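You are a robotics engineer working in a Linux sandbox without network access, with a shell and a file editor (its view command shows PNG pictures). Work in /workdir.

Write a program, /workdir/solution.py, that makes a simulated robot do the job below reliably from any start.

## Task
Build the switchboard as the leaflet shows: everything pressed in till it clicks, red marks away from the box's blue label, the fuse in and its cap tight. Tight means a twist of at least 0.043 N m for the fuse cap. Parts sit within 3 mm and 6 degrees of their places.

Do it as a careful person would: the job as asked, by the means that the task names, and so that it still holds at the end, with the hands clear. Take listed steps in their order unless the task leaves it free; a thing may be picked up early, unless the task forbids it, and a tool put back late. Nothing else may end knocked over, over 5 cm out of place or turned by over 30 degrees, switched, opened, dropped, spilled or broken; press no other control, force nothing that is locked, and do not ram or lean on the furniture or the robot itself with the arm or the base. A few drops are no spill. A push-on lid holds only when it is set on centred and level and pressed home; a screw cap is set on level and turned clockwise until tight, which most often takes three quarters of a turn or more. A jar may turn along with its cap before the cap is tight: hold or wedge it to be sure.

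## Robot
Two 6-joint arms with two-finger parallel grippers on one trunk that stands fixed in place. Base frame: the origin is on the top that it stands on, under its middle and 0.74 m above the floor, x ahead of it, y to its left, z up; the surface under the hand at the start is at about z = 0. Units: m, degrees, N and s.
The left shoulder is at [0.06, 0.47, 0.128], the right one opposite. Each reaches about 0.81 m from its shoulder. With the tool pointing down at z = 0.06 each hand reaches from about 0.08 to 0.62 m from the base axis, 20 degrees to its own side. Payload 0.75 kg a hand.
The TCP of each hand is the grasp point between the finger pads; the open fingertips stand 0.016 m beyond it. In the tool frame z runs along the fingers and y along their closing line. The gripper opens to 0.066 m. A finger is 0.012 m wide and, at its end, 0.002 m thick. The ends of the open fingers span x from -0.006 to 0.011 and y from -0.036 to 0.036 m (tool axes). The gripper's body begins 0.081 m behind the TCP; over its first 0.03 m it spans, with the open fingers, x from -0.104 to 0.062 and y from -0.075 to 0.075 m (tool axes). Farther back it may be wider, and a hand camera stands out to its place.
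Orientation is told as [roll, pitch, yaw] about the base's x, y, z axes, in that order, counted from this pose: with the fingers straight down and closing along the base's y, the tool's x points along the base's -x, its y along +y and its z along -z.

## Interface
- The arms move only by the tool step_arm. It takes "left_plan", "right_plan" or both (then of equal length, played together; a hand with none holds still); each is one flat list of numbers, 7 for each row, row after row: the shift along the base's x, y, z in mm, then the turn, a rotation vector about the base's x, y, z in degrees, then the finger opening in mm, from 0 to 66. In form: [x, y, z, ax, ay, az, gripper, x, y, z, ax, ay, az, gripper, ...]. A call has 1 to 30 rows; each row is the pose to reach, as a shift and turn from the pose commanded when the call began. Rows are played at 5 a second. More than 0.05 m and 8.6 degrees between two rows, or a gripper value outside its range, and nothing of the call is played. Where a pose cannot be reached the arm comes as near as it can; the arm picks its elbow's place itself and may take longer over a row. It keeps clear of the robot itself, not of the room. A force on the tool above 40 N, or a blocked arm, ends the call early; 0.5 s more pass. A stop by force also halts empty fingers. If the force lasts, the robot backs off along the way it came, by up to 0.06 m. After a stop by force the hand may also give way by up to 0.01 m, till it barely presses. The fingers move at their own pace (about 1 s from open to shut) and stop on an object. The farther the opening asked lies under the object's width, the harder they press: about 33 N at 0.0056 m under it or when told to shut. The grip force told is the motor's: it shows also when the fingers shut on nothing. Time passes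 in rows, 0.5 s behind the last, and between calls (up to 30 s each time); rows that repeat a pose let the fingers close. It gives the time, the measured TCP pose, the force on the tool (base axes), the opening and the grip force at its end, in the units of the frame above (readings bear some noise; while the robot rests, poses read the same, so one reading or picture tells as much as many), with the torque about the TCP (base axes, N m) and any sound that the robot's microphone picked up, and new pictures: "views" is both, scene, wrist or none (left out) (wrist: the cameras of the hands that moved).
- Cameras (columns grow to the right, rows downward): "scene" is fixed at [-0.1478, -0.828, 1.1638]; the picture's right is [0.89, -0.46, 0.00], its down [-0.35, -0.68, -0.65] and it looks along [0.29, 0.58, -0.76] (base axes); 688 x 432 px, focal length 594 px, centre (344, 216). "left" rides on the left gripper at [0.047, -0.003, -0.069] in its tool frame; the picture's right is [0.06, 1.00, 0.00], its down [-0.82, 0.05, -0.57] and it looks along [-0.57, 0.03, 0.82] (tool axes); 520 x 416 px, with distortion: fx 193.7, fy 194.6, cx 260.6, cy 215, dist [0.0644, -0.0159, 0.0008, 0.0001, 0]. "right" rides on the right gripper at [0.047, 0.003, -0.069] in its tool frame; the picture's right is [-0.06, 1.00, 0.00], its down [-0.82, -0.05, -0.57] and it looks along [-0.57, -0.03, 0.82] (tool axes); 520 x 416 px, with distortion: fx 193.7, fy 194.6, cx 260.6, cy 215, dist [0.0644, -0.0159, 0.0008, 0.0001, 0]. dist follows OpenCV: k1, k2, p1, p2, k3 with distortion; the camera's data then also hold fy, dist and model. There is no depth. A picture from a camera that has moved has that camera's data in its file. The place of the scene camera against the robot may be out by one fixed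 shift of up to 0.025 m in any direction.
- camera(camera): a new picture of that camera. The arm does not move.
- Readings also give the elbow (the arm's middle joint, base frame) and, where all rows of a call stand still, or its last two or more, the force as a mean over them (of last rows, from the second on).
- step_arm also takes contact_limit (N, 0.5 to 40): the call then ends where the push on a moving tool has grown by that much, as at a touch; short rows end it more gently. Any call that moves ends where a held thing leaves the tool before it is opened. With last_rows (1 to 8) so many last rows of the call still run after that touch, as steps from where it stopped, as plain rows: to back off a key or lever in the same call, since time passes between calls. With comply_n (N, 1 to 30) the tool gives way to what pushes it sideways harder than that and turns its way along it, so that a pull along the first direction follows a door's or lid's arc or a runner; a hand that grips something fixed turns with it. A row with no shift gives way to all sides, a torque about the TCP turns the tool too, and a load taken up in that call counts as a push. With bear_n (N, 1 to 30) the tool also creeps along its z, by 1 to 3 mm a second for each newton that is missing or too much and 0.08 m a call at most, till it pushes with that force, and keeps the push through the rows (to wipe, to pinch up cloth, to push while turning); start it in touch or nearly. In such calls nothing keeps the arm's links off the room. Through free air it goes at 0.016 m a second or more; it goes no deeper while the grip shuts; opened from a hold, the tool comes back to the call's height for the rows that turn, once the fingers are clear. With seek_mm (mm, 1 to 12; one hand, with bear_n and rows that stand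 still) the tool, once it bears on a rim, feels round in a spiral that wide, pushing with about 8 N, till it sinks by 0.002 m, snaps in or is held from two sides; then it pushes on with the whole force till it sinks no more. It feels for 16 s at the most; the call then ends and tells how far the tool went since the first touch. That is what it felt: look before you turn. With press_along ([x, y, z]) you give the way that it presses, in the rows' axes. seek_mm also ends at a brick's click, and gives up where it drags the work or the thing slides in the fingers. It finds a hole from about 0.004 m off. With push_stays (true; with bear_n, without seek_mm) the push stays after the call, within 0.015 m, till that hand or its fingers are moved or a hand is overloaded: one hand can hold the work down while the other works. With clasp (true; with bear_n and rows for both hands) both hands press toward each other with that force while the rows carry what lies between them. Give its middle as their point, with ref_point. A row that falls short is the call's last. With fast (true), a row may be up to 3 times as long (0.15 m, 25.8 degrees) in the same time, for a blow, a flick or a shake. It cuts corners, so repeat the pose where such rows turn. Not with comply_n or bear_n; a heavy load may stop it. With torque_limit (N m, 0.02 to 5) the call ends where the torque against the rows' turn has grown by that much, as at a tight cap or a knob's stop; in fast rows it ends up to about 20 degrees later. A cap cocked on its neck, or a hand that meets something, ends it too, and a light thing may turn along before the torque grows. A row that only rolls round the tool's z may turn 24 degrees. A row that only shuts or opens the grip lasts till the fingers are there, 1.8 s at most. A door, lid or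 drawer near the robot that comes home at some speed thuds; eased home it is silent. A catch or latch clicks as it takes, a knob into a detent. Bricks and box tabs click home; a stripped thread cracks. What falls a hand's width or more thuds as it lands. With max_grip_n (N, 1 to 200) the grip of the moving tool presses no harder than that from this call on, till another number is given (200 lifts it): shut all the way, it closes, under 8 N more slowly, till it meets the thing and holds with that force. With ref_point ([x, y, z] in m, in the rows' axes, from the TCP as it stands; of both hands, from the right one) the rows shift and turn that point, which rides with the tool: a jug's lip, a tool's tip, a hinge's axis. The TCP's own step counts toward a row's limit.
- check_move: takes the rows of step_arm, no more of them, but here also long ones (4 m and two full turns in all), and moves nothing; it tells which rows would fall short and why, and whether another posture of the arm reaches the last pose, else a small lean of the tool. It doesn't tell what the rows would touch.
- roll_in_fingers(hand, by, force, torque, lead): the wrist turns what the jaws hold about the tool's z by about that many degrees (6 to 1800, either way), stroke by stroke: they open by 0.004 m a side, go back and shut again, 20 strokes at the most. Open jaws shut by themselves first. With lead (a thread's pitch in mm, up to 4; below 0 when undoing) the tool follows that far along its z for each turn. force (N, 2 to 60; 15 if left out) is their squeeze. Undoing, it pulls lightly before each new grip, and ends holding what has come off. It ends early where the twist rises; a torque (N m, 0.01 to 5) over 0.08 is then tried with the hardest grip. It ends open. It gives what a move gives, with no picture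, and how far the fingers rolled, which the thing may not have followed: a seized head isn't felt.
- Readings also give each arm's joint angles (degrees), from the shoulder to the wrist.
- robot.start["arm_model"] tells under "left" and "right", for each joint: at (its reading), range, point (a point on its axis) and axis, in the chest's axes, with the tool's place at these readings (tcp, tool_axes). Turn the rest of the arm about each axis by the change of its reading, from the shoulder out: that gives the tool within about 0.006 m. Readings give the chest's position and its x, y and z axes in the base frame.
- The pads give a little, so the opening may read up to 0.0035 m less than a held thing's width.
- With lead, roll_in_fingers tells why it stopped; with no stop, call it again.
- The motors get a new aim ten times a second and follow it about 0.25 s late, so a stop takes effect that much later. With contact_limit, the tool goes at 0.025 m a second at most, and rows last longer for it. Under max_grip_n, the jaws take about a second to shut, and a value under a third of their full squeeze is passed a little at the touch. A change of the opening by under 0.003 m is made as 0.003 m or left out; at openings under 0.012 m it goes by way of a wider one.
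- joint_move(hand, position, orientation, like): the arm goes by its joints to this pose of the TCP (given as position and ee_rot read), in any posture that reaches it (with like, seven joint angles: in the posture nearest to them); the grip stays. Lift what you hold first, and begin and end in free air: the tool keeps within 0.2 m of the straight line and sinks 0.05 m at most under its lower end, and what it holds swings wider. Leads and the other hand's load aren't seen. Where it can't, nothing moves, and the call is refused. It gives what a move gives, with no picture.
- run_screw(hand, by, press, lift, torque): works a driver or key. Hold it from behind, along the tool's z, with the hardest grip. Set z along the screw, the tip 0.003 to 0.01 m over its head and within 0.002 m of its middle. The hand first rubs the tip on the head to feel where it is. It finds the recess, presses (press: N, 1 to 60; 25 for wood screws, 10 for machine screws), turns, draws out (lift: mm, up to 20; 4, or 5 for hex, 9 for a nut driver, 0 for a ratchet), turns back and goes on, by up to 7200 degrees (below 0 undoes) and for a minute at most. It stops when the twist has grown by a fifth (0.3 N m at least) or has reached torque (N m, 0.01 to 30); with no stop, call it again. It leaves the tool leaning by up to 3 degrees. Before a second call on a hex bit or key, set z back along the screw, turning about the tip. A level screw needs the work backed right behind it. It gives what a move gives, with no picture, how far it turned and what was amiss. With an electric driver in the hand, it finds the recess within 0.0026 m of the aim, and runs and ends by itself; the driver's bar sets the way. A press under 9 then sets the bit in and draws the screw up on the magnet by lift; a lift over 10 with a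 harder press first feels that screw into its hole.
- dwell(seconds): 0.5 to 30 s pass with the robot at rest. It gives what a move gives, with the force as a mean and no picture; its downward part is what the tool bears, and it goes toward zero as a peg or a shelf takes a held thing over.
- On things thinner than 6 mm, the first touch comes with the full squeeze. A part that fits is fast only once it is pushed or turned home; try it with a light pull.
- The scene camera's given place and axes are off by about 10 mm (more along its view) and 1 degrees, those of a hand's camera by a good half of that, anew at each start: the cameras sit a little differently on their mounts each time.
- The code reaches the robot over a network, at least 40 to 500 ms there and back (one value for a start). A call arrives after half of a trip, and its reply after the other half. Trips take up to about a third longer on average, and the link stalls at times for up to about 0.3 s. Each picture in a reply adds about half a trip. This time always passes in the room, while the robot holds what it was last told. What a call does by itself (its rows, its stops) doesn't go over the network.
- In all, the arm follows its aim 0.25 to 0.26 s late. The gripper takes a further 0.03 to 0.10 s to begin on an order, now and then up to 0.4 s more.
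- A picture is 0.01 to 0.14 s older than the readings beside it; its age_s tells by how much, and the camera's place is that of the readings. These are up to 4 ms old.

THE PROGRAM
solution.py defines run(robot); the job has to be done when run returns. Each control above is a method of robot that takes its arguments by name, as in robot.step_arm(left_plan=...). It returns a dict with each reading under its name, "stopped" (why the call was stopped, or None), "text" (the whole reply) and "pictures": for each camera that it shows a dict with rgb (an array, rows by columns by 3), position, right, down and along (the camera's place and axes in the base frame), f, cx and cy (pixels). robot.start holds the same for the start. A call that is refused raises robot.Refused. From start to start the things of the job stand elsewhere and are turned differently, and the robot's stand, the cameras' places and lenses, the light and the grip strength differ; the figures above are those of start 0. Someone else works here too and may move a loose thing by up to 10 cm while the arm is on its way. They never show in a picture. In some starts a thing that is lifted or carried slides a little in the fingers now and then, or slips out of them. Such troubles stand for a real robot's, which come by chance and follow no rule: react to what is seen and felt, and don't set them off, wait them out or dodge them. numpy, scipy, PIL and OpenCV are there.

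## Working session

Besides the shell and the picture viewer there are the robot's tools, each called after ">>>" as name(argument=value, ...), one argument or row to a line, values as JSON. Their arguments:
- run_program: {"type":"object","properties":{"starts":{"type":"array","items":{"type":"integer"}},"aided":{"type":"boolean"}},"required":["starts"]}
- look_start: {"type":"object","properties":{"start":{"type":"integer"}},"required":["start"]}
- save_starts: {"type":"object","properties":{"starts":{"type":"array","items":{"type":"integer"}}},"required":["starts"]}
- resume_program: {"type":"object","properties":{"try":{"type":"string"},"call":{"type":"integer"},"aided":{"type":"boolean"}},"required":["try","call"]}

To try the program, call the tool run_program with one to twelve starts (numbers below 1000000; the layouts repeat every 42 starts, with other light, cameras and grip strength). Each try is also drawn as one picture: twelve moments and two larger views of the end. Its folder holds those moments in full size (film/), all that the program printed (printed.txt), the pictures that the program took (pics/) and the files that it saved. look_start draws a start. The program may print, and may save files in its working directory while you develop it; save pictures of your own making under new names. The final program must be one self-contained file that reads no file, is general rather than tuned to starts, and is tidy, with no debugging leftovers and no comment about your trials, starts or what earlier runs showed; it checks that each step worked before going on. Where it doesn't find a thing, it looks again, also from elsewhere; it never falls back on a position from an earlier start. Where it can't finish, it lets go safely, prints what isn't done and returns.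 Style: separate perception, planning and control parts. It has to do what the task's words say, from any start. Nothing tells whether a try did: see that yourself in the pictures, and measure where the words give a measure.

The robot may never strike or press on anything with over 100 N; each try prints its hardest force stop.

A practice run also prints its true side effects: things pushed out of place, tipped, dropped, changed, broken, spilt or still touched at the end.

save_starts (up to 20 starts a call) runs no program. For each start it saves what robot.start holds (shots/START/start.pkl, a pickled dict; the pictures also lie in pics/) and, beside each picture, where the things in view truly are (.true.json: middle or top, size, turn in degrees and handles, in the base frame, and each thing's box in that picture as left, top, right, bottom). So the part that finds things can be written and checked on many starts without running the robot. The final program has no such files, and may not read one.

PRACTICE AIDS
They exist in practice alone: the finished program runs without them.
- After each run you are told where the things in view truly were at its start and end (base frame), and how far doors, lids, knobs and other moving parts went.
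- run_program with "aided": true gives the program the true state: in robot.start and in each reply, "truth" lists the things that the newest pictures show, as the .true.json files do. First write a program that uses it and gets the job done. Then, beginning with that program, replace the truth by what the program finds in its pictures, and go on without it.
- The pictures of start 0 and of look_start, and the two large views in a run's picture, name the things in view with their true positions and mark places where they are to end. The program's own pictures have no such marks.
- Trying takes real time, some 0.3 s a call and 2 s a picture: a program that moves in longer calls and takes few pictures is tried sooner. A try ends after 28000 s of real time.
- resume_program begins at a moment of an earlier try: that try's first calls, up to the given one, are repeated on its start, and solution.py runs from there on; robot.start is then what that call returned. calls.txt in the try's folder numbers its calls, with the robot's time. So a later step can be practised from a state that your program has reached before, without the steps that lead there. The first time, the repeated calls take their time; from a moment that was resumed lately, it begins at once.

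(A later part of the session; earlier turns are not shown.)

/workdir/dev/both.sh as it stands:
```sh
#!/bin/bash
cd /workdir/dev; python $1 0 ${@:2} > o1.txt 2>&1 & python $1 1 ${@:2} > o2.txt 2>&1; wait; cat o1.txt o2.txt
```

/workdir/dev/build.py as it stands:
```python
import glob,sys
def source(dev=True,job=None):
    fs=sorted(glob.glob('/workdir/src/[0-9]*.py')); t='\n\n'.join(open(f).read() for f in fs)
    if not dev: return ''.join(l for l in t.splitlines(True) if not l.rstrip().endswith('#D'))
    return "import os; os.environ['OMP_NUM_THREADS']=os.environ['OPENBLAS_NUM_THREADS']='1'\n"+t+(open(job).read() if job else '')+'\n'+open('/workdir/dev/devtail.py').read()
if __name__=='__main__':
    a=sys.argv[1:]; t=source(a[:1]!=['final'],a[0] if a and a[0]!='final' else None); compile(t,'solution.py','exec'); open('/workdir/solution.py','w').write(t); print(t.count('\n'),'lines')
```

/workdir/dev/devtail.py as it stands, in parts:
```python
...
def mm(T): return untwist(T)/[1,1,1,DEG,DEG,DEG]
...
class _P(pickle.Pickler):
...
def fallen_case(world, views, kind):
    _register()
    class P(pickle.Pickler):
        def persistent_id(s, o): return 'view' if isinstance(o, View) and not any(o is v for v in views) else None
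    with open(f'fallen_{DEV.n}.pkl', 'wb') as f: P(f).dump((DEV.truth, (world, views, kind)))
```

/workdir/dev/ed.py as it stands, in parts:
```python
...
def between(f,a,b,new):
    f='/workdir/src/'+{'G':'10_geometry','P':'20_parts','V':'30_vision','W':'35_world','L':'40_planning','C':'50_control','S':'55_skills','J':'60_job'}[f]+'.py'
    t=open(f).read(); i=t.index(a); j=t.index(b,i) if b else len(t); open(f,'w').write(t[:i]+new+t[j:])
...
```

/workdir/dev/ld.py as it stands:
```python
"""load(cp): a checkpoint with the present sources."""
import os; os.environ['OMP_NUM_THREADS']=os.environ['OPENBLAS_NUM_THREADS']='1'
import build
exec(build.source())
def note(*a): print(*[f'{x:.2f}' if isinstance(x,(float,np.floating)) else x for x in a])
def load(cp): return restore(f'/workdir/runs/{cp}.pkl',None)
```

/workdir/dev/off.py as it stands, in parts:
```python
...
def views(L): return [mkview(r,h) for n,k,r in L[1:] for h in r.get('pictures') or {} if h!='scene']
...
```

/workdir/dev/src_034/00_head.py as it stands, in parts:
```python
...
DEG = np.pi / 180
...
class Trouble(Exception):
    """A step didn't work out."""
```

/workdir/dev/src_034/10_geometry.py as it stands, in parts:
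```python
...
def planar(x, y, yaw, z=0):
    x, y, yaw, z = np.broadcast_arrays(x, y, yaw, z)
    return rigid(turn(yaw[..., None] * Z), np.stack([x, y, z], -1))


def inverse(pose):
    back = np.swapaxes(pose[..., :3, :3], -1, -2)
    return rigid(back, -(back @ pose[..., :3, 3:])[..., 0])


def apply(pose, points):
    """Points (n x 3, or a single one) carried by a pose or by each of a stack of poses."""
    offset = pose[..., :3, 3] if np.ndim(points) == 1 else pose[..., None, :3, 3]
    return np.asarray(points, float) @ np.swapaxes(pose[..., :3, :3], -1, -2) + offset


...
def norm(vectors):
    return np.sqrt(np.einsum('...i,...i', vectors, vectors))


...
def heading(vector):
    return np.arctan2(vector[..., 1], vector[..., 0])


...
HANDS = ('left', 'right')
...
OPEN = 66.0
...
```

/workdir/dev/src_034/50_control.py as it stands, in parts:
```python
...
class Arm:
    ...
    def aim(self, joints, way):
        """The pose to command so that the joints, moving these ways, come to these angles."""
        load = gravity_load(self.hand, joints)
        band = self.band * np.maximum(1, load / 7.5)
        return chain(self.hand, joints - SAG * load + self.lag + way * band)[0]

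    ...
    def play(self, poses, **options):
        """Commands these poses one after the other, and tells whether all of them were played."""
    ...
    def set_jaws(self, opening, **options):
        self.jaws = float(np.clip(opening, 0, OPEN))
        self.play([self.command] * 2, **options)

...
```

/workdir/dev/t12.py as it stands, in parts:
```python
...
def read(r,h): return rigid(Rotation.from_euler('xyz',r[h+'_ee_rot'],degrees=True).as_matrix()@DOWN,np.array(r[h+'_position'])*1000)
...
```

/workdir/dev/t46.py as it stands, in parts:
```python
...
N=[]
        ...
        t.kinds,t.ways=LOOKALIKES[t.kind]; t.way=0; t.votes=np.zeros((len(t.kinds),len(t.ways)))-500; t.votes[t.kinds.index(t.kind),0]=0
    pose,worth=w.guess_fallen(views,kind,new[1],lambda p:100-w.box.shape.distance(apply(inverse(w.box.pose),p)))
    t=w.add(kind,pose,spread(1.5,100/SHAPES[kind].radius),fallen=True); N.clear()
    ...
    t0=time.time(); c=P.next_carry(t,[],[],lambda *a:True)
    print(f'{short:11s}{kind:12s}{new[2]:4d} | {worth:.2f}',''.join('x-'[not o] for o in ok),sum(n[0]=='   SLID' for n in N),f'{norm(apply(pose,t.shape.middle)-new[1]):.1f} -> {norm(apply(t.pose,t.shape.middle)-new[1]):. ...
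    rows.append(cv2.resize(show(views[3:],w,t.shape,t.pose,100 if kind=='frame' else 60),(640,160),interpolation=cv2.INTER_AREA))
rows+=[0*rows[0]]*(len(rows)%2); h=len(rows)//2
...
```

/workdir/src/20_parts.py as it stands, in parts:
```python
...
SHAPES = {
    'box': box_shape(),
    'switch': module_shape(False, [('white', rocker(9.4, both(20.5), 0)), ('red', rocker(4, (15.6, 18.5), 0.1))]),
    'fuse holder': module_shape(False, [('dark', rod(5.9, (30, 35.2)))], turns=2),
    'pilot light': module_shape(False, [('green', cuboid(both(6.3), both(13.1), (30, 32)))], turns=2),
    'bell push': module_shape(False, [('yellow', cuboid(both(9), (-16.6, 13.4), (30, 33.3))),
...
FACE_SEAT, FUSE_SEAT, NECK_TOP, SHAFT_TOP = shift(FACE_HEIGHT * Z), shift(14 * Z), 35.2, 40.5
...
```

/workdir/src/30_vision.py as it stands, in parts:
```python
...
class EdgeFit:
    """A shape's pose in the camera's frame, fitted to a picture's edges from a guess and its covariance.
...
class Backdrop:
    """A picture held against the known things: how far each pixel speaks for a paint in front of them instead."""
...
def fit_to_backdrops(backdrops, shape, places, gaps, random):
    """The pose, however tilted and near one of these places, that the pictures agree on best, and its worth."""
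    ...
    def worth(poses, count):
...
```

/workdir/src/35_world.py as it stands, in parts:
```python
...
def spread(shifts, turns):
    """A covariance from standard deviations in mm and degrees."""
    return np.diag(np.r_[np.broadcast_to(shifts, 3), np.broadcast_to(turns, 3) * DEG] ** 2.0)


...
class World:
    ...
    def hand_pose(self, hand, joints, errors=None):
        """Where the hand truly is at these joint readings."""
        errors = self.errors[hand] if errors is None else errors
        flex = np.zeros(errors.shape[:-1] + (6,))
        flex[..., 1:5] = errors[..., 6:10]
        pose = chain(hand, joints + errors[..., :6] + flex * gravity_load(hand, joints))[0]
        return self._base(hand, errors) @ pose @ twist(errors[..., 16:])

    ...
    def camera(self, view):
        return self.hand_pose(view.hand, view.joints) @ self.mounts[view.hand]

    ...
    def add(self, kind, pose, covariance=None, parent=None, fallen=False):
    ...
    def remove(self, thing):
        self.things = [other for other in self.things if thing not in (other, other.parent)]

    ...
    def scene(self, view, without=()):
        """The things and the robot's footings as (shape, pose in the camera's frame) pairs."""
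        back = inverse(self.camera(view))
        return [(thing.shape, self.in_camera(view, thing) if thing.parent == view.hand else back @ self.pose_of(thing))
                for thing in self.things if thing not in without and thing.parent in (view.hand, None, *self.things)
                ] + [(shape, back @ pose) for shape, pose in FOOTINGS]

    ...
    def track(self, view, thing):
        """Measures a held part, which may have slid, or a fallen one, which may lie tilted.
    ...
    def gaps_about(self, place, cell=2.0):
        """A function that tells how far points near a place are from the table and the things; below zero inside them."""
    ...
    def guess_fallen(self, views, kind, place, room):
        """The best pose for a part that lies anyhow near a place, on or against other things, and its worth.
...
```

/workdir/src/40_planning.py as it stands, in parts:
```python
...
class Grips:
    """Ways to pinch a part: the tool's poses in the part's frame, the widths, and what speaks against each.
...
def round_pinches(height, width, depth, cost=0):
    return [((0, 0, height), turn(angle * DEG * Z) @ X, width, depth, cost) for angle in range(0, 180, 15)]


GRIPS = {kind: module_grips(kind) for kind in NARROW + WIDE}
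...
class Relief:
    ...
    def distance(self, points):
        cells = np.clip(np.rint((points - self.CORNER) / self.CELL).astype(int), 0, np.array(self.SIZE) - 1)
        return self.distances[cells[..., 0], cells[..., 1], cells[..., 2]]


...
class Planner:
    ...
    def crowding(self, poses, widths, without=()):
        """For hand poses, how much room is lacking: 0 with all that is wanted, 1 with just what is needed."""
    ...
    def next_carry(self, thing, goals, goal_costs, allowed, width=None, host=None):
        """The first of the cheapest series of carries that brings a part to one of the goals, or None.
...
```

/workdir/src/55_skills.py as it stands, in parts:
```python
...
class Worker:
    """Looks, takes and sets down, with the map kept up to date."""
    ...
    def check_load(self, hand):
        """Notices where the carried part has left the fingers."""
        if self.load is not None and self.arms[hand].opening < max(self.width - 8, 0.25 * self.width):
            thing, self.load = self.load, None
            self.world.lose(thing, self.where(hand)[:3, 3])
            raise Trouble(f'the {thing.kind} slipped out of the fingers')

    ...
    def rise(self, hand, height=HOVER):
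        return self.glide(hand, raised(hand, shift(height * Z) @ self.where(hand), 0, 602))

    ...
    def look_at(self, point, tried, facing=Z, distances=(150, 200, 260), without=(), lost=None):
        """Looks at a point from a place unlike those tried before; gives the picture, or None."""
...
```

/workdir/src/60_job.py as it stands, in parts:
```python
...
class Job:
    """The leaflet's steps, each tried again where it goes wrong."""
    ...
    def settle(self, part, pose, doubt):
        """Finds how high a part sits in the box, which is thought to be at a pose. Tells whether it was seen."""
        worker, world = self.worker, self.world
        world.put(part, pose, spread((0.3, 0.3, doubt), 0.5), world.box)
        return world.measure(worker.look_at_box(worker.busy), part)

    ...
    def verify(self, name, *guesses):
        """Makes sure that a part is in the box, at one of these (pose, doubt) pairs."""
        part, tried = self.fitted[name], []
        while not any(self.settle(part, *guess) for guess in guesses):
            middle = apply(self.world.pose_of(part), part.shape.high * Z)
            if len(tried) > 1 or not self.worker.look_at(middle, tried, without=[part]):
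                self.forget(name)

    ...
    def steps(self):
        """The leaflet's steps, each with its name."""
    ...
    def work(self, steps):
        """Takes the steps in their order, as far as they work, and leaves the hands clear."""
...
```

```bash
cd /workdir; dev/e <<'E'
sub(V,'''    """The pose, however tilted and near one of these places, that the pictures agree on best, and its worth."""''','''    """The poses, however tilted and near one of these places, that the pictures agree on best, and their worths."""''')
sub(V,"[(200, 6, 50)] * 2 + [(60, 4, 100)] * 3 + [(20, 2.5, 250)] * 4 + [(6, 1, 600)] * 5:","[(200, 6, 50)] * 2 + [(60, 4, 100)] * 3 + [(24, 2.5, 250)] * 4 + [(16, 1.2, 400)] * 4:")
sub(V,"    return poses[scores.argmax()], scores.max()","    return poses, scores")
between(W,"    def guess_fallen(self","    def open_riddles",'''    def guess_fallen(self, views, kind, place, room):
        """The best pose for a part that lies anyhow near a place, on or against other things, or None.

        room tells how far points are from what is unknown.
        """
        fallen_case(self, views, (kind, place))  #D
        shape, gaps, random = SHAPES[kind], self.gaps_about(place), np.random.default_rng(0)
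        places = random.uniform((-130, -130, 0), (130, 130, 95), (400000, 3)) + place * (1, 1, 0)
        places = places[(gaps(places) > 0) & (gaps(places) < min(1.5 * shape.radius, 40)) & (room(places) > 15)]
        if len(views) < 3 or len(places) < 1000:
            return None
        backdrops = [Backdrop(view, self.camera(view), self.scene(view)) for view in views]
        poses, worths = fit_to_backdrops(backdrops, shape, places, gaps, random)
        search = spread(1, 50 / shape.radius)
        edges = np.mean([[EdgeFit(view, shape, inverse(self.camera(view)) @ pose, search, self.scene(view), self.camera(view)[2, :3]).score
                          for pose in poses] for view in views[-5:]], 0)
        best = np.argmax(edges + np.minimum(worths, 1) / 3)
        note('  FALLEN?', kind, len(views), worths[best], edges[best], 'middle', apply(poses[best], shape.middle), 'tilt', np.arccos(poses[best, 2, 2]) / DEG)  #D
        return poses[best] if worths[best] > 0.05 and edges[best] > 0.35 else None

    def add_fallen(self, kind, pose, views):
        """Takes a fallen part into the map if most of these pictures bear it out."""
        thing = self.add(kind, pose, spread(1.5, 100 / SHAPES[kind].radius), fallen=True)
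        if sum(self.track(view, thing) for view in views) <= len(views) / 2 or thing.best_fit < 0.75:
            self.remove(thing)

''')
between(S,"        world = self.world\n        for least in (0.05, 0.25):","    def search(self, kind",'''        for _ in range(2):
            tried = []
            for _ in range(count):
                view = self.look_at(place, tried, distances=distances, lost=kind)
                views += [view] if view else []
                if found():
                    return True
            near = [view for view in views if norm(self.world.camera(view)[:3, 3] - place) < 330][-7:]
            pose = self.world.guess_fallen(near, kind, place, self.planner.relief.distance) if len(tried) > 1 else None
            if pose is None:
                return False
            place, count, distances = apply(pose, SHAPES[kind].middle), 4, (130, 170)
        self.world.add_fallen(kind, pose, near[::-1])
        return found()

''')
E
cd dev; python - <<'E'
s=open('t46.py').read()
s=s.replace("    pose,worth=w.guess_fallen(views,kind,new[1],lambda p:100-w.box.shape.distance(apply(inverse(w.box.pose),p)))","""    room=lambda p:60-w.box.shape.distance(apply(inverse(w.box.pose),p)); t0=time.time()
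    p3=w.guess_fallen(views[:3],kind,place,room); a=[round(float(x),2) for x in N[-1][3:5]]+[round(norm(N[-1][6]-new[1]))]
    pose=w.guess_fallen(views,kind,new[1],room); worth,edge=N[-1][3:5]; t1=time.time()-t0; views=views[::-1]
    if pose is None: print(short,kind,a,N[-1]); continue""").replace("{worth:.2f}'","{a} {worth:.2f} {edge:.2f} {t1:.0f}s'").replace("views[3:],w","views[:4],w").replace("c.width","float(c.width)")
open('t46.py','w').write(s)
E
./both.sh t46.py
cat > t47.py <<'E'
from ld import *
j=load('034_start164/cp_3'); w=j.world; P=j.planner
import ld
for kind in ('knob','fuse cap'):
  t=[t for t in w.things if t.kind==kind][0]
  for k,rest in enumerate(SHAPES[kind].rests):
    for x,y,yaw in ((250,-250,.3),(450,250,2)):
      t.pose=planar(x,y,yaw)@rest@planar(0,0,0.4); print(kind,k,end=' '); c=P.next_carry(t,[],[],lambda *a:True)
      if c is None: print(None)
E
python t47.py
```

```text
0371_237   socket         0 | [0.5, 0.23, 11] 0.98 0.89 11s xxxxx-- 0 4.4 -> 4.2mm 0 socket 1544 best 0.98 (6.0, 45.0) 0.1s
03712_290  regulator     36 | [0.78, 0.94, 2] 0.65 0.82 10s xxxxxxx 0 1.9 -> 0.6mm 36 regulator 398 best 0.93 (7.5, 44.4) 0.1s
03714_367  frame         14 | [2.2, 0.99, 1] 2.09 0.99 10s xxxxxxx 1 0.5 -> 1.1mm 17 frame inf best 1.00 (8.4, 58.6) 0.9s
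03714_482  switch        85 | [0.94, 0.73, 1] 0.81 0.84 10s xxxxxxx 0 1.5 -> 0.9mm 86 switch 28 best 0.96 (10.4, 45.0) 0.5s
03716_244  socket         0 | [1.98, 0.98, 2] 1.79 0.95 10s xxxxxxx 0 1.3 -> 1.4mm 0 socket 456 best 1.00 (6.0, 45.0) 0.2s
0373_818   frame         10 | [1.95, 0.99, 0] 2.03 0.97 10s xxxxxxx 0 1.4 -> 0.6mm 9 frame inf best 1.00 (9.7, 58.6) 0.2s
0374_603   knob         180 | [1.11, 0.39, 12] 1.17 0.57 8s xxx-xx- 0 2.8 -> 0.9mm 174 knob -0 best 0.94 None 2.6s
0375_427   pilot light  114 | [-0.11, 0.28, 20] 0.07 0.79 8s xxxxxxx 0 0.7 -> 0.7mm 114 pilot light 0 best 0.86 (19.9, 22.0) 0.2s
0375_535   fuse           0 | [0.56, 0.92, 1] 0.62 0.92 10s xxxxxxx 0 0.9 -> 0.6mm 0 fuse inf best 0.99 None 0.0s
0378_551   fuse holder    7 | [0.48, 0.91, 2] 0.50 0.92 10s xxxxxxx 0 1.2 -> 0.6mm 7 fuse holder 2120 best 0.99 (6.0, 45.0) 0.1s
03712_239  frame         12 | [1.75, 0.99, 1] 1.83 0.96 10s xxxxxxx 2 1.6 -> 3.0mm 12 frame inf best 1.00 (7.2, 58.6) 0.5s
03712_335  frame         27 | [1.61, 0.93, 1] 1.87 0.95 10s xxxxxxx 2 0.9 -> 0.9mm 26 frame inf best 0.99 (7.2, 58.6) 0.6s
03714_409  knob           0 | [0.31, 0.24, 47] 0.23 0.44 9s xxxxxxx 0 0.8 -> 0.5mm 3 knob 217 best 0.84 (6.0, 24.8) 0.2s
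03716_193  socket        47 | [1.09, 0.97, 3] 0.93 0.92 10s xxxxxxx 0 3.9 -> 2.0mm 47 socket 608 best 1.00 (8.0, 44.4) 0.3s
0372_600   frame         23 | [1.87, 0.99, 2] 2.14 0.97 10s xxxxxxx 1 1.8 -> 1.0mm 23 frame inf best 0.99 (7.1, 58.6) 0.7s
0373_858   fuse cap      81 | [0.49, 0.46, 2] 0.64 0.48 10s xxxxx-x 2 3.2 -> 3.9mm 83 fuse cap 175 best 0.99 None 0.2s
0374_651   frame         10 | [2.61, 1.0, 1] 2.33 0.94 9s xxxxxxx 0 1.6 -> 0.9mm 10 frame inf best 1.00 (7.0, 58.6) 0.7s
0375_490   bell push     82 | [1.37, 0.86, 2] 1.36 0.91 9s xxxxxxx 0 2.6 -> 1.2mm 83 bell push 604 best 0.97 (9.6, 45.0) 0.1s
0378_361   knob          93 | [1.83, 0.4, 7] 1.97 0.39 9s ------- 0 4.1 -> 4.1mm 130 knob 0 best 0.00 None 0.5s
knob 0   plan knob 6.00 [('r', 0, 0, 0.0), ('r', 2, 0, 0.0)] 2 2
knob 0   plan knob 6.00 [('l', 0, 0, 0.0), ('l', 2, 0, 0.0)] 2 2
knob 1 None
knob 1 None
knob 2 None
knob 2 None
fuse cap 0   plan fuse cap 6.00 [('r', 0, 0, 0.0), ('r', 2, 0, 0.0)] 2 2
fuse cap 0 None
fuse cap 1 None
fuse cap 1 None
fuse cap 2 None
fuse cap 2 None
```

```bash
cd /workdir/dev; grep -n "^TIP\|^EDGE_\|^HAND_LENGTH" ../src/10_geometry.py; cat > t47.py <<'E'
from ld import *
j=load('034_start164/cp_3'); w=j.world; P=j.planner
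import ld
print([(t.kind,t.pose[:3,3].round()) for t in w.things if t.parent is None])
for kind in ('knob','fuse cap'):
  t=[t for t in w.things if t.kind==kind][0]; g=GRIPS[kind]
  for k,rest in enumerate(SHAPES[kind].rests):
    t.pose=planar(250,-250,.3)@rest
    poses=t.pose@g.poses; lean=np.degrees(np.arccos(-poses[:,2,2].clip(-1,1))); ok=(lean<56)&(np.abs(poses[:,2,1])<0.15)
    cr=P.crowding(poses[ok],g.widths[ok],[t]); print(kind,k,ok.sum(),sorted({(round(l),round(float(c),1)) for l,c in zip(lean[ok],cr)}))
    for x,y,yaw,s in ((250,-250,.3,0),(250,-250,.3,0.4),(300,200,2,0.4)):
      t.pose=planar(x,y,yaw)@rest@planar(0,0,s); print(kind,k,end=' '); c=P.next_carry(t,[],[],lambda *a:True)
      if c is None: print(None)
E
python t47.py | cut -c1-330
```

```text
97:TIP_FRONT, TIP_REAR = np.array([7.685, 0.254, 16.06]), np.array([-2.148, -0.157, 14.87])
98:EDGE_FRONT, EDGE_REAR = np.array([0.183, 0.485, -1]), np.array([-0.374, 0.105, -1])
99:TIP = np.array([2.8, 0, 15.5])
[('box', array([440.,   1.,  -0.])), ('block', array([ 420., -346.,   -0.])), ('fuse cap', array([ 280., -340.,   -0.])), ('knob', array([344., 166.,  -0.]))]
knob 0 360 [(0, 0.0), (8, 0.0), (15, 0.0), (22, 0.2), (23, 0.2), (30, 0.3), (38, 0.4), (38, 0.5), (38, 0.7), (38, 0.8), (45, 0.4), (45, 0.5), (45, 1.3), (45, 1.4), (53, 1.1), (53, 2.1)]
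knob 0   plan knob 6.00 [('r', 0, 0, 0.0), ('r', 2, 0, 0.0)] 2 2
knob 0   plan knob 6.00 [('r', 0, 0, 0.0), ('r', 2, 0, 0.0)] 2 2
knob 0   plan knob 6.00 [('l', 0, 0, 0.0), ('l', 2, 0, 0.0)] 2 2
knob 1 30 [(0, 0.0), (8, 0.0), (15, 0.0), (22, 0.0), (23, 0.0), (30, 0.0), (38, 0.0), (38, 0.3), (45, 0.2), (45, 1.1), (52, 0.9), (52, 1.9), (53, 0.9), (53, 1.9)]
knob 1   plan knob 14.40 [('r', 0, 52, 6.7), ('r', 2, 37, 1.7)] 24 2
knob 1 None
knob 1 None
knob 2 360 [(0, 0.3), (8, 0.5), (15, 0.7), (22, 0.9), (23, 0.9), (30, 1.0), (37, 1.1), (38, 1.1), (45, 1.1), (45, 1.3), (52, 1.2), (52, 2.1), (53, 1.2)]
knob 2 None
knob 2 None
knob 2 None
fuse cap 0 360 [(0, 0.0), (8, 0.0), (15, 0.0), (22, 0.0), (23, 0.0), (30, 0.0), (30, 0.1), (38, 0.0), (38, 0.4), (38, 0.6), (38, 0.8), (45, 0.3), (45, 1.2), (53, 1.0), (53, 2.0)]
fuse cap 0   plan fuse cap 6.00 [('r', 0, 0, 0.0), ('r', 2, 0, 0.0)] 2 2
fuse cap 0   plan fuse cap 6.00 [('r', 0, 0, 0.0), ('r', 2, 0, 0.0)] 2 2
fuse cap 0 None
fuse cap 1 30 [(0, 0.0), (8, 0.0), (15, 0.2), (22, 0.3), (23, 0.3), (30, 0.4), (38, 0.5), (45, 0.5), (45, 1.3), (52, 1.1), (52, 2.1), (53, 1.1), (53, 2.1)]
fuse cap 1 None
fuse cap 1 None
fuse cap 1 None
fuse cap 2 360 [(0, 0.6), (8, 0.8), (15, 1.0), (22, 1.1), (23, 1.1), (30, 1.2), (30, 1.3), (37, 1.3), (38, 1.3), (45, 1.3), (45, 1.4), (52, 1.3), (52, 2.2), (53, 1.3)]
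fuse cap 2 None
fuse cap 2 None
fuse cap 2 None
```

```bash
cd /workdir; dev/e <<'E'
sub(L,"""    'knob': Grips(round_pinches(9, 24.8, 4.5)), 'fuse cap': Grips(round_pinches(11, 18.3, 5)),
""","""    'knob': Grips(round_pinches(9, 24.8, 4.5) + round_pinches(8, 24.8, 1, 4)[::2]),
    'fuse cap': Grips(round_pinches(11, 18.3, 5) + round_pinches(9, 18.3, 1.5, 4)[::2]),
""")
E
cd dev; sed -i 's/(300,200,2,0.4)/(250,200,2,0.26)/; s/; print(kind,k,ok.sum.*$//' t47.py;  time python t47.py | cut -c1-200
```

```text
[('box', array([440.,   1.,  -0.])), ('block', array([ 420., -346.,   -0.])), ('fuse cap', array([ 280., -340.,   -0.])), ('knob', array([344., 166.,  -0.]))]
knob 0   plan knob 6.00 [('r', 0, 0, 0.0), ('r', 2, 0, 0.0)] 2 2
knob 0   plan knob 6.00 [('r', 0, 0, 0.0), ('r', 2, 0, 0.0)] 2 2
knob 0   plan knob 6.00 [('l', 0, 0, 0.0), ('l', 2, 0, 0.0)] 2 2
knob 1   plan knob 14.40 [('r', 0, 52, 6.7), ('r', 2, 37, 1.7)] 24 2
knob 1   plan knob 17.26 [('r', 0, 52, 5.8), ('r', 2, 37, 1.4)] 18 2
knob 1   plan knob 14.68 [('l', 0, 52, 6.9), ('l', 2, 37, 1.7)] 20 2
knob 2   plan knob 29.13 [('r', 0, 37, 1.4), ('r', 3, 52, 4.5), ('l', 3, 52, 5.5), ('l', 2, 37, 1.7)] 55 4
knob 2   plan knob 29.99 [('r', 0, 37, 2.3), ('r', 3, 52, 4.5), ('l', 3, 52, 5.5), ('l', 2, 37, 1.7)] 56 4
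knob 2   plan knob 29.91 [('l', 0, 37, 2.2), ('l', 3, 52, 4.5), ('r', 3, 52, 5.5), ('r', 2, 37, 1.7)] 55 4
fuse cap 0   plan fuse cap 6.00 [('r', 0, 0, 0.0), ('r', 2, 0, 0.0)] 2 2
fuse cap 0   plan fuse cap 6.00 [('r', 0, 0, 0.0), ('r', 2, 0, 0.0)] 2 2
fuse cap 0 None
fuse cap 1   plan fuse cap 17.62 [('r', 0, 37, 1.3), ('r', 2, 52, 6.3)] 37 2
fuse cap 1   plan fuse cap 19.88 [('r', 0, 38, 3.6), ('r', 2, 52, 6.3)] 17 2
fuse cap 1 None
fuse cap 2   plan fuse cap 35.16 [('r', 0, 37, 1.4), ('r', 3, 52, 6.2), ('l', 3, 52, 6.2), ('l', 2, 37, 1.3)] 55 4
fuse cap 2   plan fuse cap 35.98 [('r', 0, 37, 2.2), ('r', 3, 52, 6.2), ('l', 3, 52, 6.2), ('l', 2, 37, 1.3)] 56 4
fuse cap 2 None
real	0m37.255s
user	0m34.905s
sys	0m2.342s
```

```bash
cd /workdir; dev/e <<'E'
sub(L,'''        now = np.argmax([rest[2, :3] @ up for rest in rests])
''','''        if thing.kind == 'knob':
            level = thing.pose[1, :3] if thing.parent in HANDS else np.cross(Z, up)
            rests = [rests[0], rests[1] @ planar(0, 0, round(-3 - heading(level) / (30 * DEG)) * 30 * DEG), rests[2]]
        now = np.argmax([rest[2, :3] @ up for rest in rests])
''')
sub(W,'''        thing = self.add(kind, pose, spread(1.5, 100 / SHAPES[kind].radius), fallen=True)
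''','''        if SHAPES[kind].turns == 12:
            pose = pose @ planar(0, 0, heading(-pose[2, :3]))
        thing = self.add(kind, pose, spread(1.5, 100 / SHAPES[kind].radius), fallen=True)
''')
between(J,"        seen = self.settle(self.fitted['cap']","    def persist",'''        cap, seat = self.fitted['cap'], holder.pose @ FACE_SEAT
        self.verify('cap', (seat, 1.5))
        note('  SEATED cap', len(self.twists) * 8, mm(inverse(seat) @ cap.pose))  #D
        if cap.pose[2, 3] - seat[2, 3] > 1.2:
            raise Trouble('the cap is tight but stands proud')

''')
E
grep -n "def heading" -A3 src/10_geometry.py; cat > dev/x_drop.py <<'E'

_follow = Worker.follow
_state = dict(step=0, done=set(), rng=None)
CHANCE = {'knob': 0.9, 'fuse cap': 0.9, 'fuse': 0.6, 'frame': 0.35}
def follow(self, hand, path, **o):
    rng = _state['rng']
    if self.load is not None and len(path) > 8 and _state['step'] not in _state['done'] and _sys._getframe(1).f_code.co_name == 'travel':
        _state['done'].add(_state['step'])
        if rng.random() < CHANCE.get(self.load.kind, 0.22):
            where = np.array([apply(self.world.hand_pose(hand, q) @ self.load.pose, self.load.shape.middle) for q in path])
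            over = np.flatnonzero(self.world.box.shape.distance(apply(inverse(self.world.box.pose), where * (1, 1, 0) + 20 * Z)) < 5)
            k = rng.choice(over) if len(over) and rng.random() < (0.4 if self.load.kind in ('knob', 'fuse', 'fuse cap') else 0.9) else rng.integers(2, len(path))
            arm = self.arms[hand]; _follow(self, hand, path[:max(k, 1)])
            note('DROP', self.load.kind, where[max(k, 1) - 1].round(), 'in box', apply(inverse(self.world.box.pose), where[max(k, 1) - 1]).round())
            arm.jaws = OPEN; arm.play(list(arm.aim(np.array(path[max(k, 1) - 1:k + 3]), 0)) + [arm.aim(path[min(k + 2, len(path) - 1)], 0)] * 3); self.rise(hand, 20); arm.set_jaws(0)
            self.check_load(hand)
    return _follow(self, hand, path, **o)
Worker.follow = follow
_persist = Job.persist
def persist(self, step):
    _state['step'] += 1
    return _persist(self, step)
Job.persist = persist
def run(robot):
    _state['rng'] = np.random.default_rng(int(abs(robot.start['left_position'][0] * 1e4 + robot.start['right_position'][1] * 3e4)) + 1)
    job = Job(robot)
    job.work(list(job.steps()))
E
python dev/build.py dev/x_drop.py; cd dev; python - <<'E'
from ld import *
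rng=np.random.default_rng(0); r=SHAPES['knob'].rests
for s in (0.3,1.5,2.5,4):
    pose=planar(0,0,1)@r[1]@planar(0,0,s); up=pose[2,:3]; level=np.cross(Z,up)
    print((r[1]@planar(0,0,round(-3-heading(level)/(30*DEG))*30*DEG))[2,:3]@up, (pose@planar(0,0,heading(-pose[2,:3])))[2,:3])
E
cat sum.sh
```

```text
72:def heading(vector):
73-    return np.arctan2(vector[..., 1], vector[..., 0])
74-
75-
2612 lines
0.9751057720756806 [-1. -0.  0.]
0.9974949866040543 [-1.  0.  0.]
0.9930467951953367 [-1.  0.  0.]
0.9822319970159253 [-1. -0.  0.]
#!/bin/bash
cd /workdir; for d in runs/$1_*; do echo "== $d"; grep -E "TROUBLE|CRASH|SEARCH|SLID|gone|stop |SEATED (cap|knob)|refind|route|cpu|check " $d/notes.txt | cut -c1-${2:-150}; echo "hops: $(grep -c '  insert \[' $d/notes.txt) fails: $(grep -c 'False score' $d/notes.txt)"; done; date
```

>>> run_program(
  starts=[3,5,8,10,16],
  aided=true,
)

```text
start 3: the program ran to its end; ended at 7577 s after 2724 calls; force stops 0; side effects: none; picture: runs/038_start3/film.png
truly, at the start (base frame, m): switchboard box middle [0.35, -0.095, 0.02], turned -90.0 degrees; cartridge fuse middle [0.413, -0.342, 0.021], turned -109.0 degrees; switch module middle [0.563, 0.198, 0.011], turned -147.0 degrees; socket module middle [0.218, -0.518, 0.016], turned -134.0 degrees; switch module middle [0.403, 0.178, 0.011], turned 56.0 degrees; socket module middle [0.273, -0.4, 0.016], turned 172.0 degrees; fuse holder module middle [0.294, 0.107, 0.011], turned 68.0 degrees; pilot light module middle [0.43, 0.047, 0.01], turned -126.0 degrees; switch module middle [0.196, 0.129, 0.011], turned 169.0 degrees; bell push module middle [0.486, -0.025, 0.01], turned -149.0 degrees; fan regulator module middle [0.069, -0.297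, 0.021], turned 3.0 degrees; regulator knob middle [0.202, -0.139, 0.008], turned -175.0 degrees; fuse cap middle [0.536, -0.409, 0.009], turned 8.0 degrees; cover frame middle [0.173, 0.296, 0.004], turned -55.0 degrees; cover frame middle [0.29, -0.247, 0.004], turned 15.0 degrees; fuse block middle [0.413, -0.342, 0.008], turned -109.0 degrees
truly, at the end (base frame, m): switchboard box middle [0.35, -0.096, 0.02], turned -90.0 degrees; cartridge fuse middle [0.413, -0.342, 0.021], turned -109.0 degrees; switch module middle [0.311, -0.084, 0.036], turned -90.0 degrees; socket module middle [0.39, -0.14, 0.034], turned -90.0 degrees; switch module middle [0.39, -0.039, 0.036], turned -90.0 degrees; socket module middle [0.389, -0.073, 0.034], turned -89.0 degrees; fuse holder module middle [0.311, -0.04, 0.036], turned -90.0 degrees; switch module middle [0.389, -0.107, 0.035], turned -89.0 degrees; bell push module middle [0.486, -0.025, 0.01], turned -149.0 degrees; fan regulator module middle [0.069, -0.297, 0.021], turned 3.0 degrees; regulator knob middle [0.202, -0.139, 0.008], turned -175.0 degrees; fuse cap middle [0.536, -0.409, 0.009], turned 8.0 degrees; cover frame middle [0.173, 0.296, 0.004], turned -55.0 degrees; cover frame middle [0.29, -0.247, 0.004], turned 15.0 degrees; long lamp stem middle [0.26, 0.5, 0.04], turned -90.0 degrees; wide lamp collar middle [0.26, 0.42, 0.006], turned -90.0 degrees
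Stopped: no bell push was found. Not done: module 8 (bell push), module 9 (regulator), cover frame 1, cover frame 2, knob, fuse, fuse cap

start 5: the program ran to its end; ended at 2518 s after 1331 calls; force stops 0; side effects: none; picture: runs/038_start5/film.png
truly, at the start (base frame, m): switchboard box middle [0.353, 0.07, 0.02], turned 175.0 degrees; cartridge fuse middle [0.347, -0.294, 0.021], turned -79.0 degrees; switch module middle [0.291, 0.268, 0.011], turned 0.0 degrees; socket module middle [0.056, -0.309, 0.016], turned 53.0 degrees; switch module middle [0.065, 0.314, 0.011], turned 156.0 degrees; socket module middle [0.159, -0.228, 0.016], turned -155.0 degrees; fuse holder module middle [0.311, 0.393, 0.011], turned -130.0 degrees; pilot light module middle [0.117, 0.041, 0.01], turned 153.0 degrees; switch module middle [0.175, 0.126, 0.011], turned -63.0 degrees; bell push module middle [0.374, 0.405, 0.01], turned 5.0 degrees; fan regulator module middle [0.253, -0.184, 0.021], turned -44.0 degrees; regulator knob middle [0.215, -0.009, 0.008], turned -176.0 degrees; fuse cap middle [0.232, -0.057, 0.009], turned 136.0 degrees; cover frame middle [0.435, 0.261, 0.004], turned 66.0 degrees; cover frame middle [0.408, -0.158, 0.004], turned -143.0 degrees; switchboard leaflet middle [0.619, 0.055, 0.133], turned -90.0 degrees
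truly, at the end (base frame, m): switchboard box middle [0.354, 0.07, 0.02], turned 174.0 degrees; switch module middle [0.369, 0.108, 0.036], turned 174.0 degrees; socket module middle [0.306, 0.036, 0.034], turned 174.0 degrees; switch module middle [0.339, 0.033, 0.035], turned 175.0 degrees; socket module middle [0.373, 0.029, 0.034], turned 174.0 degrees; fuse holder module middle [0.414, 0.104, 0.036], turned -6.0 degrees; pilot light module middle [0.392, 0.106, 0.034], turned 174.0 degrees; switch module middle [0.406, 0.026, 0.036], turned 174.0 degrees; bell push module middle [0.347, 0.11, 0.035], turned 174.0 degrees; fan regulator module middle [0.313, 0.113, 0.039], turned 174.0 degrees; regulator knob middle [0.313, 0.113, 0.058], turned 173.0 degrees; fuse cap middle [0.414, 0.104, 0.058], turned -97.0 degrees; cover frame middle [0.358, 0.109, 0.044], turned -5.0 degrees; cover frame middle [0.351, 0.031, 0.044], turned -5.0 degrees; lamp oil bowl middle [0.33, 0.565, 0.012], turned -90.0 degrees; wide lamp collar middle [0.21, 0.57, 0.006], turned -90.0 degrees

start 8: the program ran to its end; ended at 5011 s after 2108 calls; force stops 0; side effects: none; picture: runs/038_start8/film.png
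truly, at the start (base frame, m): switchboard box middle [0.25, -0.169, 0.02], turned -179.0 degrees; cartridge fuse middle [0.448, -0.463, 0.021], turned -65.0 degrees; switch module middle [0.447, -0.057, 0.011], turned 42.0 degrees; socket module middle [0.46, -0.142, 0.016], turned -97.0 degrees; switch module middle [0.175, -0.019, 0.011], turned 13.0 degrees; socket module middle [0.2, -0.34, 0.016], turned 104.0 degrees; fuse holder module middle [0.199, 0.232, 0.011], turned 23.0 degrees; pilot light module middle [0.438, -0.212, 0.01], turned 135.0 degrees; switch module middle [0.222, 0.088, 0.011], turned 112.0 degrees; bell push module middle [0.367, -0.041, 0.01], turned -113.0 degrees; fan regulator module middle [0.378, -0.293, 0.021], turned -115.0 degrees; regulator knob middle [0.366, -0.558, 0.008], turned 174.0 degrees; fuse cap middle [0.05, -0.194, 0.009], turned 98.0 degrees; cover frame middle [0.397, 0.191, 0.004], turned 89.0 degrees; cover frame middle [0.243, -0.553, 0.004], turned 121.0 degrees; fuse block middle [0.448, -0.463, 0.008], turned -65.0 degrees
truly, at the end (base frame, m): switchboard box middle [0.248, -0.17, 0.02], turned -178.0 degrees; cartridge fuse middle [0.303, -0.131, 0.046], turned -81.0 degrees; switch module middle [0.258, -0.131, 0.036], turned -178.0 degrees; socket module middle [0.204, -0.211, 0.034], turned -179.0 degrees; switch module middle [0.237, -0.21, 0.035], turned -179.0 degrees; socket module middle [0.271, -0.209, 0.034], turned -178.0 degrees; fuse holder module middle [0.303, -0.13, 0.036], turned -178.0 degrees; pilot light module middle [0.28, -0.131, 0.034], turned 2.0 degrees; switch module middle [0.305, -0.208, 0.035], turned -178.0 degrees; bell push module middle [0.235, -0.132, 0.035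], turned -179.0 degrees; fan regulator module middle [0.202, -0.133, 0.039], turned -178.0 degrees; regulator knob middle [0.202, -0.133, 0.058], turned -179.0 degrees; fuse cap middle [0.128, 0.069, 0.009], turned 65.0 degrees; cover frame middle [0.247, -0.131, 0.044], turned -179.0 degrees; cover frame middle [0.249, -0.209, 0.044], turned 1.0 degrees; long lamp stem middle [0.21, 0.45, 0.04], turned -90.0 degrees
Stopped: the grip on the fuse cap is wrong. Not done: fuse cap

start 10: the program ran to its end; ended at 3255 s after 1588 calls; force stops 0; side effects: none; picture: runs/038_start10/film.png
truly, at the start (base frame, m): switchboard box middle [0.389, -0.02, 0.02], turned 3.0 degrees; cartridge fuse middle [0.227, -0.185, 0.021], turned -106.0 degrees; switch module middle [0.327, 0.322, 0.011], turned -91.0 degrees; socket module middle [0.115, -0.084, 0.016], turned 28.0 degrees; switch module middle [0.426, 0.391, 0.011], turned -166.0 degrees; socket module middle [0.467, -0.185, 0.016], turned 129.0 degrees; fuse holder module middle [0.513, 0.154, 0.011], turned -7.0 degrees; pilot light module middle [0.541, 0.032, 0.01], turned 11.0 degrees; switch module middle [0.307, 0.238, 0.011], turned -29.0 degrees; bell push module middle [0.13, 0.123, 0.01], turned 15.0 degrees; fan regulator module middle [0.475, -0.373, 0.021], turned 35.0 degrees; regulator knob middle [0.214, 0.026, 0.008], turned 79.0 degrees; fuse cap middle [0.19, -0.036, 0.009], turned -70.0 degrees; cover frame middle [0.502, 0.283, 0.004], turned 89.0 degrees; cover frame middle [0.282, -0.462, 0.004], turned 176.0 degrees; fuse block middle [0.227, -0.185, 0.008], turned -106.0 degrees
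truly, at the end (base frame, m): switchboard box middle [0.391, -0.023, 0.02], turned -1.0 degrees; cartridge fuse middle [0.334, -0.061, 0.045], turned 86.0 degrees; switch module middle [0.404, 0.016, 0.035], turned -1.0 degrees; socket module middle [0.37, 0.017, 0.034], turned -1.0 degrees; switch module middle [0.379, -0.062, 0.036], turned -1.0 degrees; socket module middle [0.437, 0.015, 0.034], turned -1.0 degrees; fuse holder module middle [0.334, -0.061, 0.036], turned 179.0 degrees; pilot light module middle [0.357, -0.061, 0.034], turned 179.0 degrees; switch module middle [0.336, 0.018, 0.035], turned -1.0 degrees; bell push module middle [0.402, -0.062, 0.035], turned -1.0 degrees; fan regulator module middle [0.436, -0.063, 0.039], turned -1.0 degrees; regulator knob middle [0.436, -0.063, 0.058], turned -6.0 degrees; fuse cap middle [0.334, -0.061, 0.058], turned 50.0 degrees; cover frame middle [0.391, -0.062, 0.044], turned 179.0 degrees; cover frame middle [0.392, 0.016, 0.044], turned -1.0 degrees; wide lamp collar middle [0.26, 0.52, 0.006], turned -90.0 degrees

start 16: the program ran to its end; ended at 2476 s after 1075 calls; force stops 0; side effects: none; picture: runs/038_start16/film.png
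truly, at the start (base frame, m): switchboard box middle [0.3, 0.055, 0.02], turned -90.0 degrees; cartridge fuse middle [0.299, -0.305, 0.021], turned -97.0 degrees; switch module middle [0.173, 0.089, 0.011], turned -138.0 degrees; socket module middle [0.028, -0.295, 0.016], turned 90.0 degrees; switch module middle [0.416, 0.101, 0.011], turned 49.0 degrees; socket module middle [0.473, -0.107, 0.016], turned -157.0 degrees; fuse holder module middle [0.25, 0.346, 0.011], turned -57.0 degrees; pilot light module middle [0.448, 0.211, 0.01], turned 107.0 degrees; switch module middle [0.067, 0.162, 0.011], turned -136.0 degrees; bell push module middle [0.313, 0.2, 0.01], turned -40.0 degrees; fan regulator module middle [0.203, -0.076, 0.021], turned -89.0 degrees; regulator knob middle [0.199, -0.225, 0.008], turned 175.0 degrees; fuse cap middle [0.457, 0.002, 0.009], turned -144.0 degrees; cover frame middle [0.369, 0.387, 0.004], turned 54.0 degrees; cover frame middle [0.491, -0.264, 0.004], turned -9.0 degrees; switchboard leaflet middle [0.619, 0.055, 0.133], turned -90.0 degrees
truly, at the end (base frame, m): switchboard box middle [0.3, 0.055, 0.02], turned -90.0 degrees; cartridge fuse middle [0.299, -0.305, 0.021], turned -97.0 degrees; switch module middle [0.338, 0.044, 0.035], turned -90.0 degrees; socket module middle [0.338, 0.01, 0.034], turned -90.0 degrees; switch module middle [0.26, 0.067, 0.035], turned -90.0 degrees; socket module middle [0.339, 0.078, 0.034], turned -90.0 degrees; fuse holder module middle [0.26, 0.112, 0.036], turned -90.0 degrees; pilot light module middle [0.26, 0.089, 0.034], turned 90.0 degrees; switch module middle [0.338, 0.111, 0.035], turned -90.0 degrees; bell push module middle [0.26, 0.044, 0.035], turned -90.0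 degrees; fan regulator module middle [0.26, 0.01, 0.039], turned -90.0 degrees; regulator knob middle [0.199, -0.225, 0.008], turned 175.0 degrees; fuse cap middle [0.457, 0.002, 0.009], turned -144.0 degrees; cover frame middle [0.276, 0.076, 0.051], turned 93.0 degrees; cover frame middle [0.339, 0.055, 0.044], turned -90.0 degrees; lamp oil bowl middle [0.33, 0.565, 0.012], turned -90.0 degrees
Stopped: no way was found to move the frame. Not done: cover frame 2, knob, fuse, fuse cap
```

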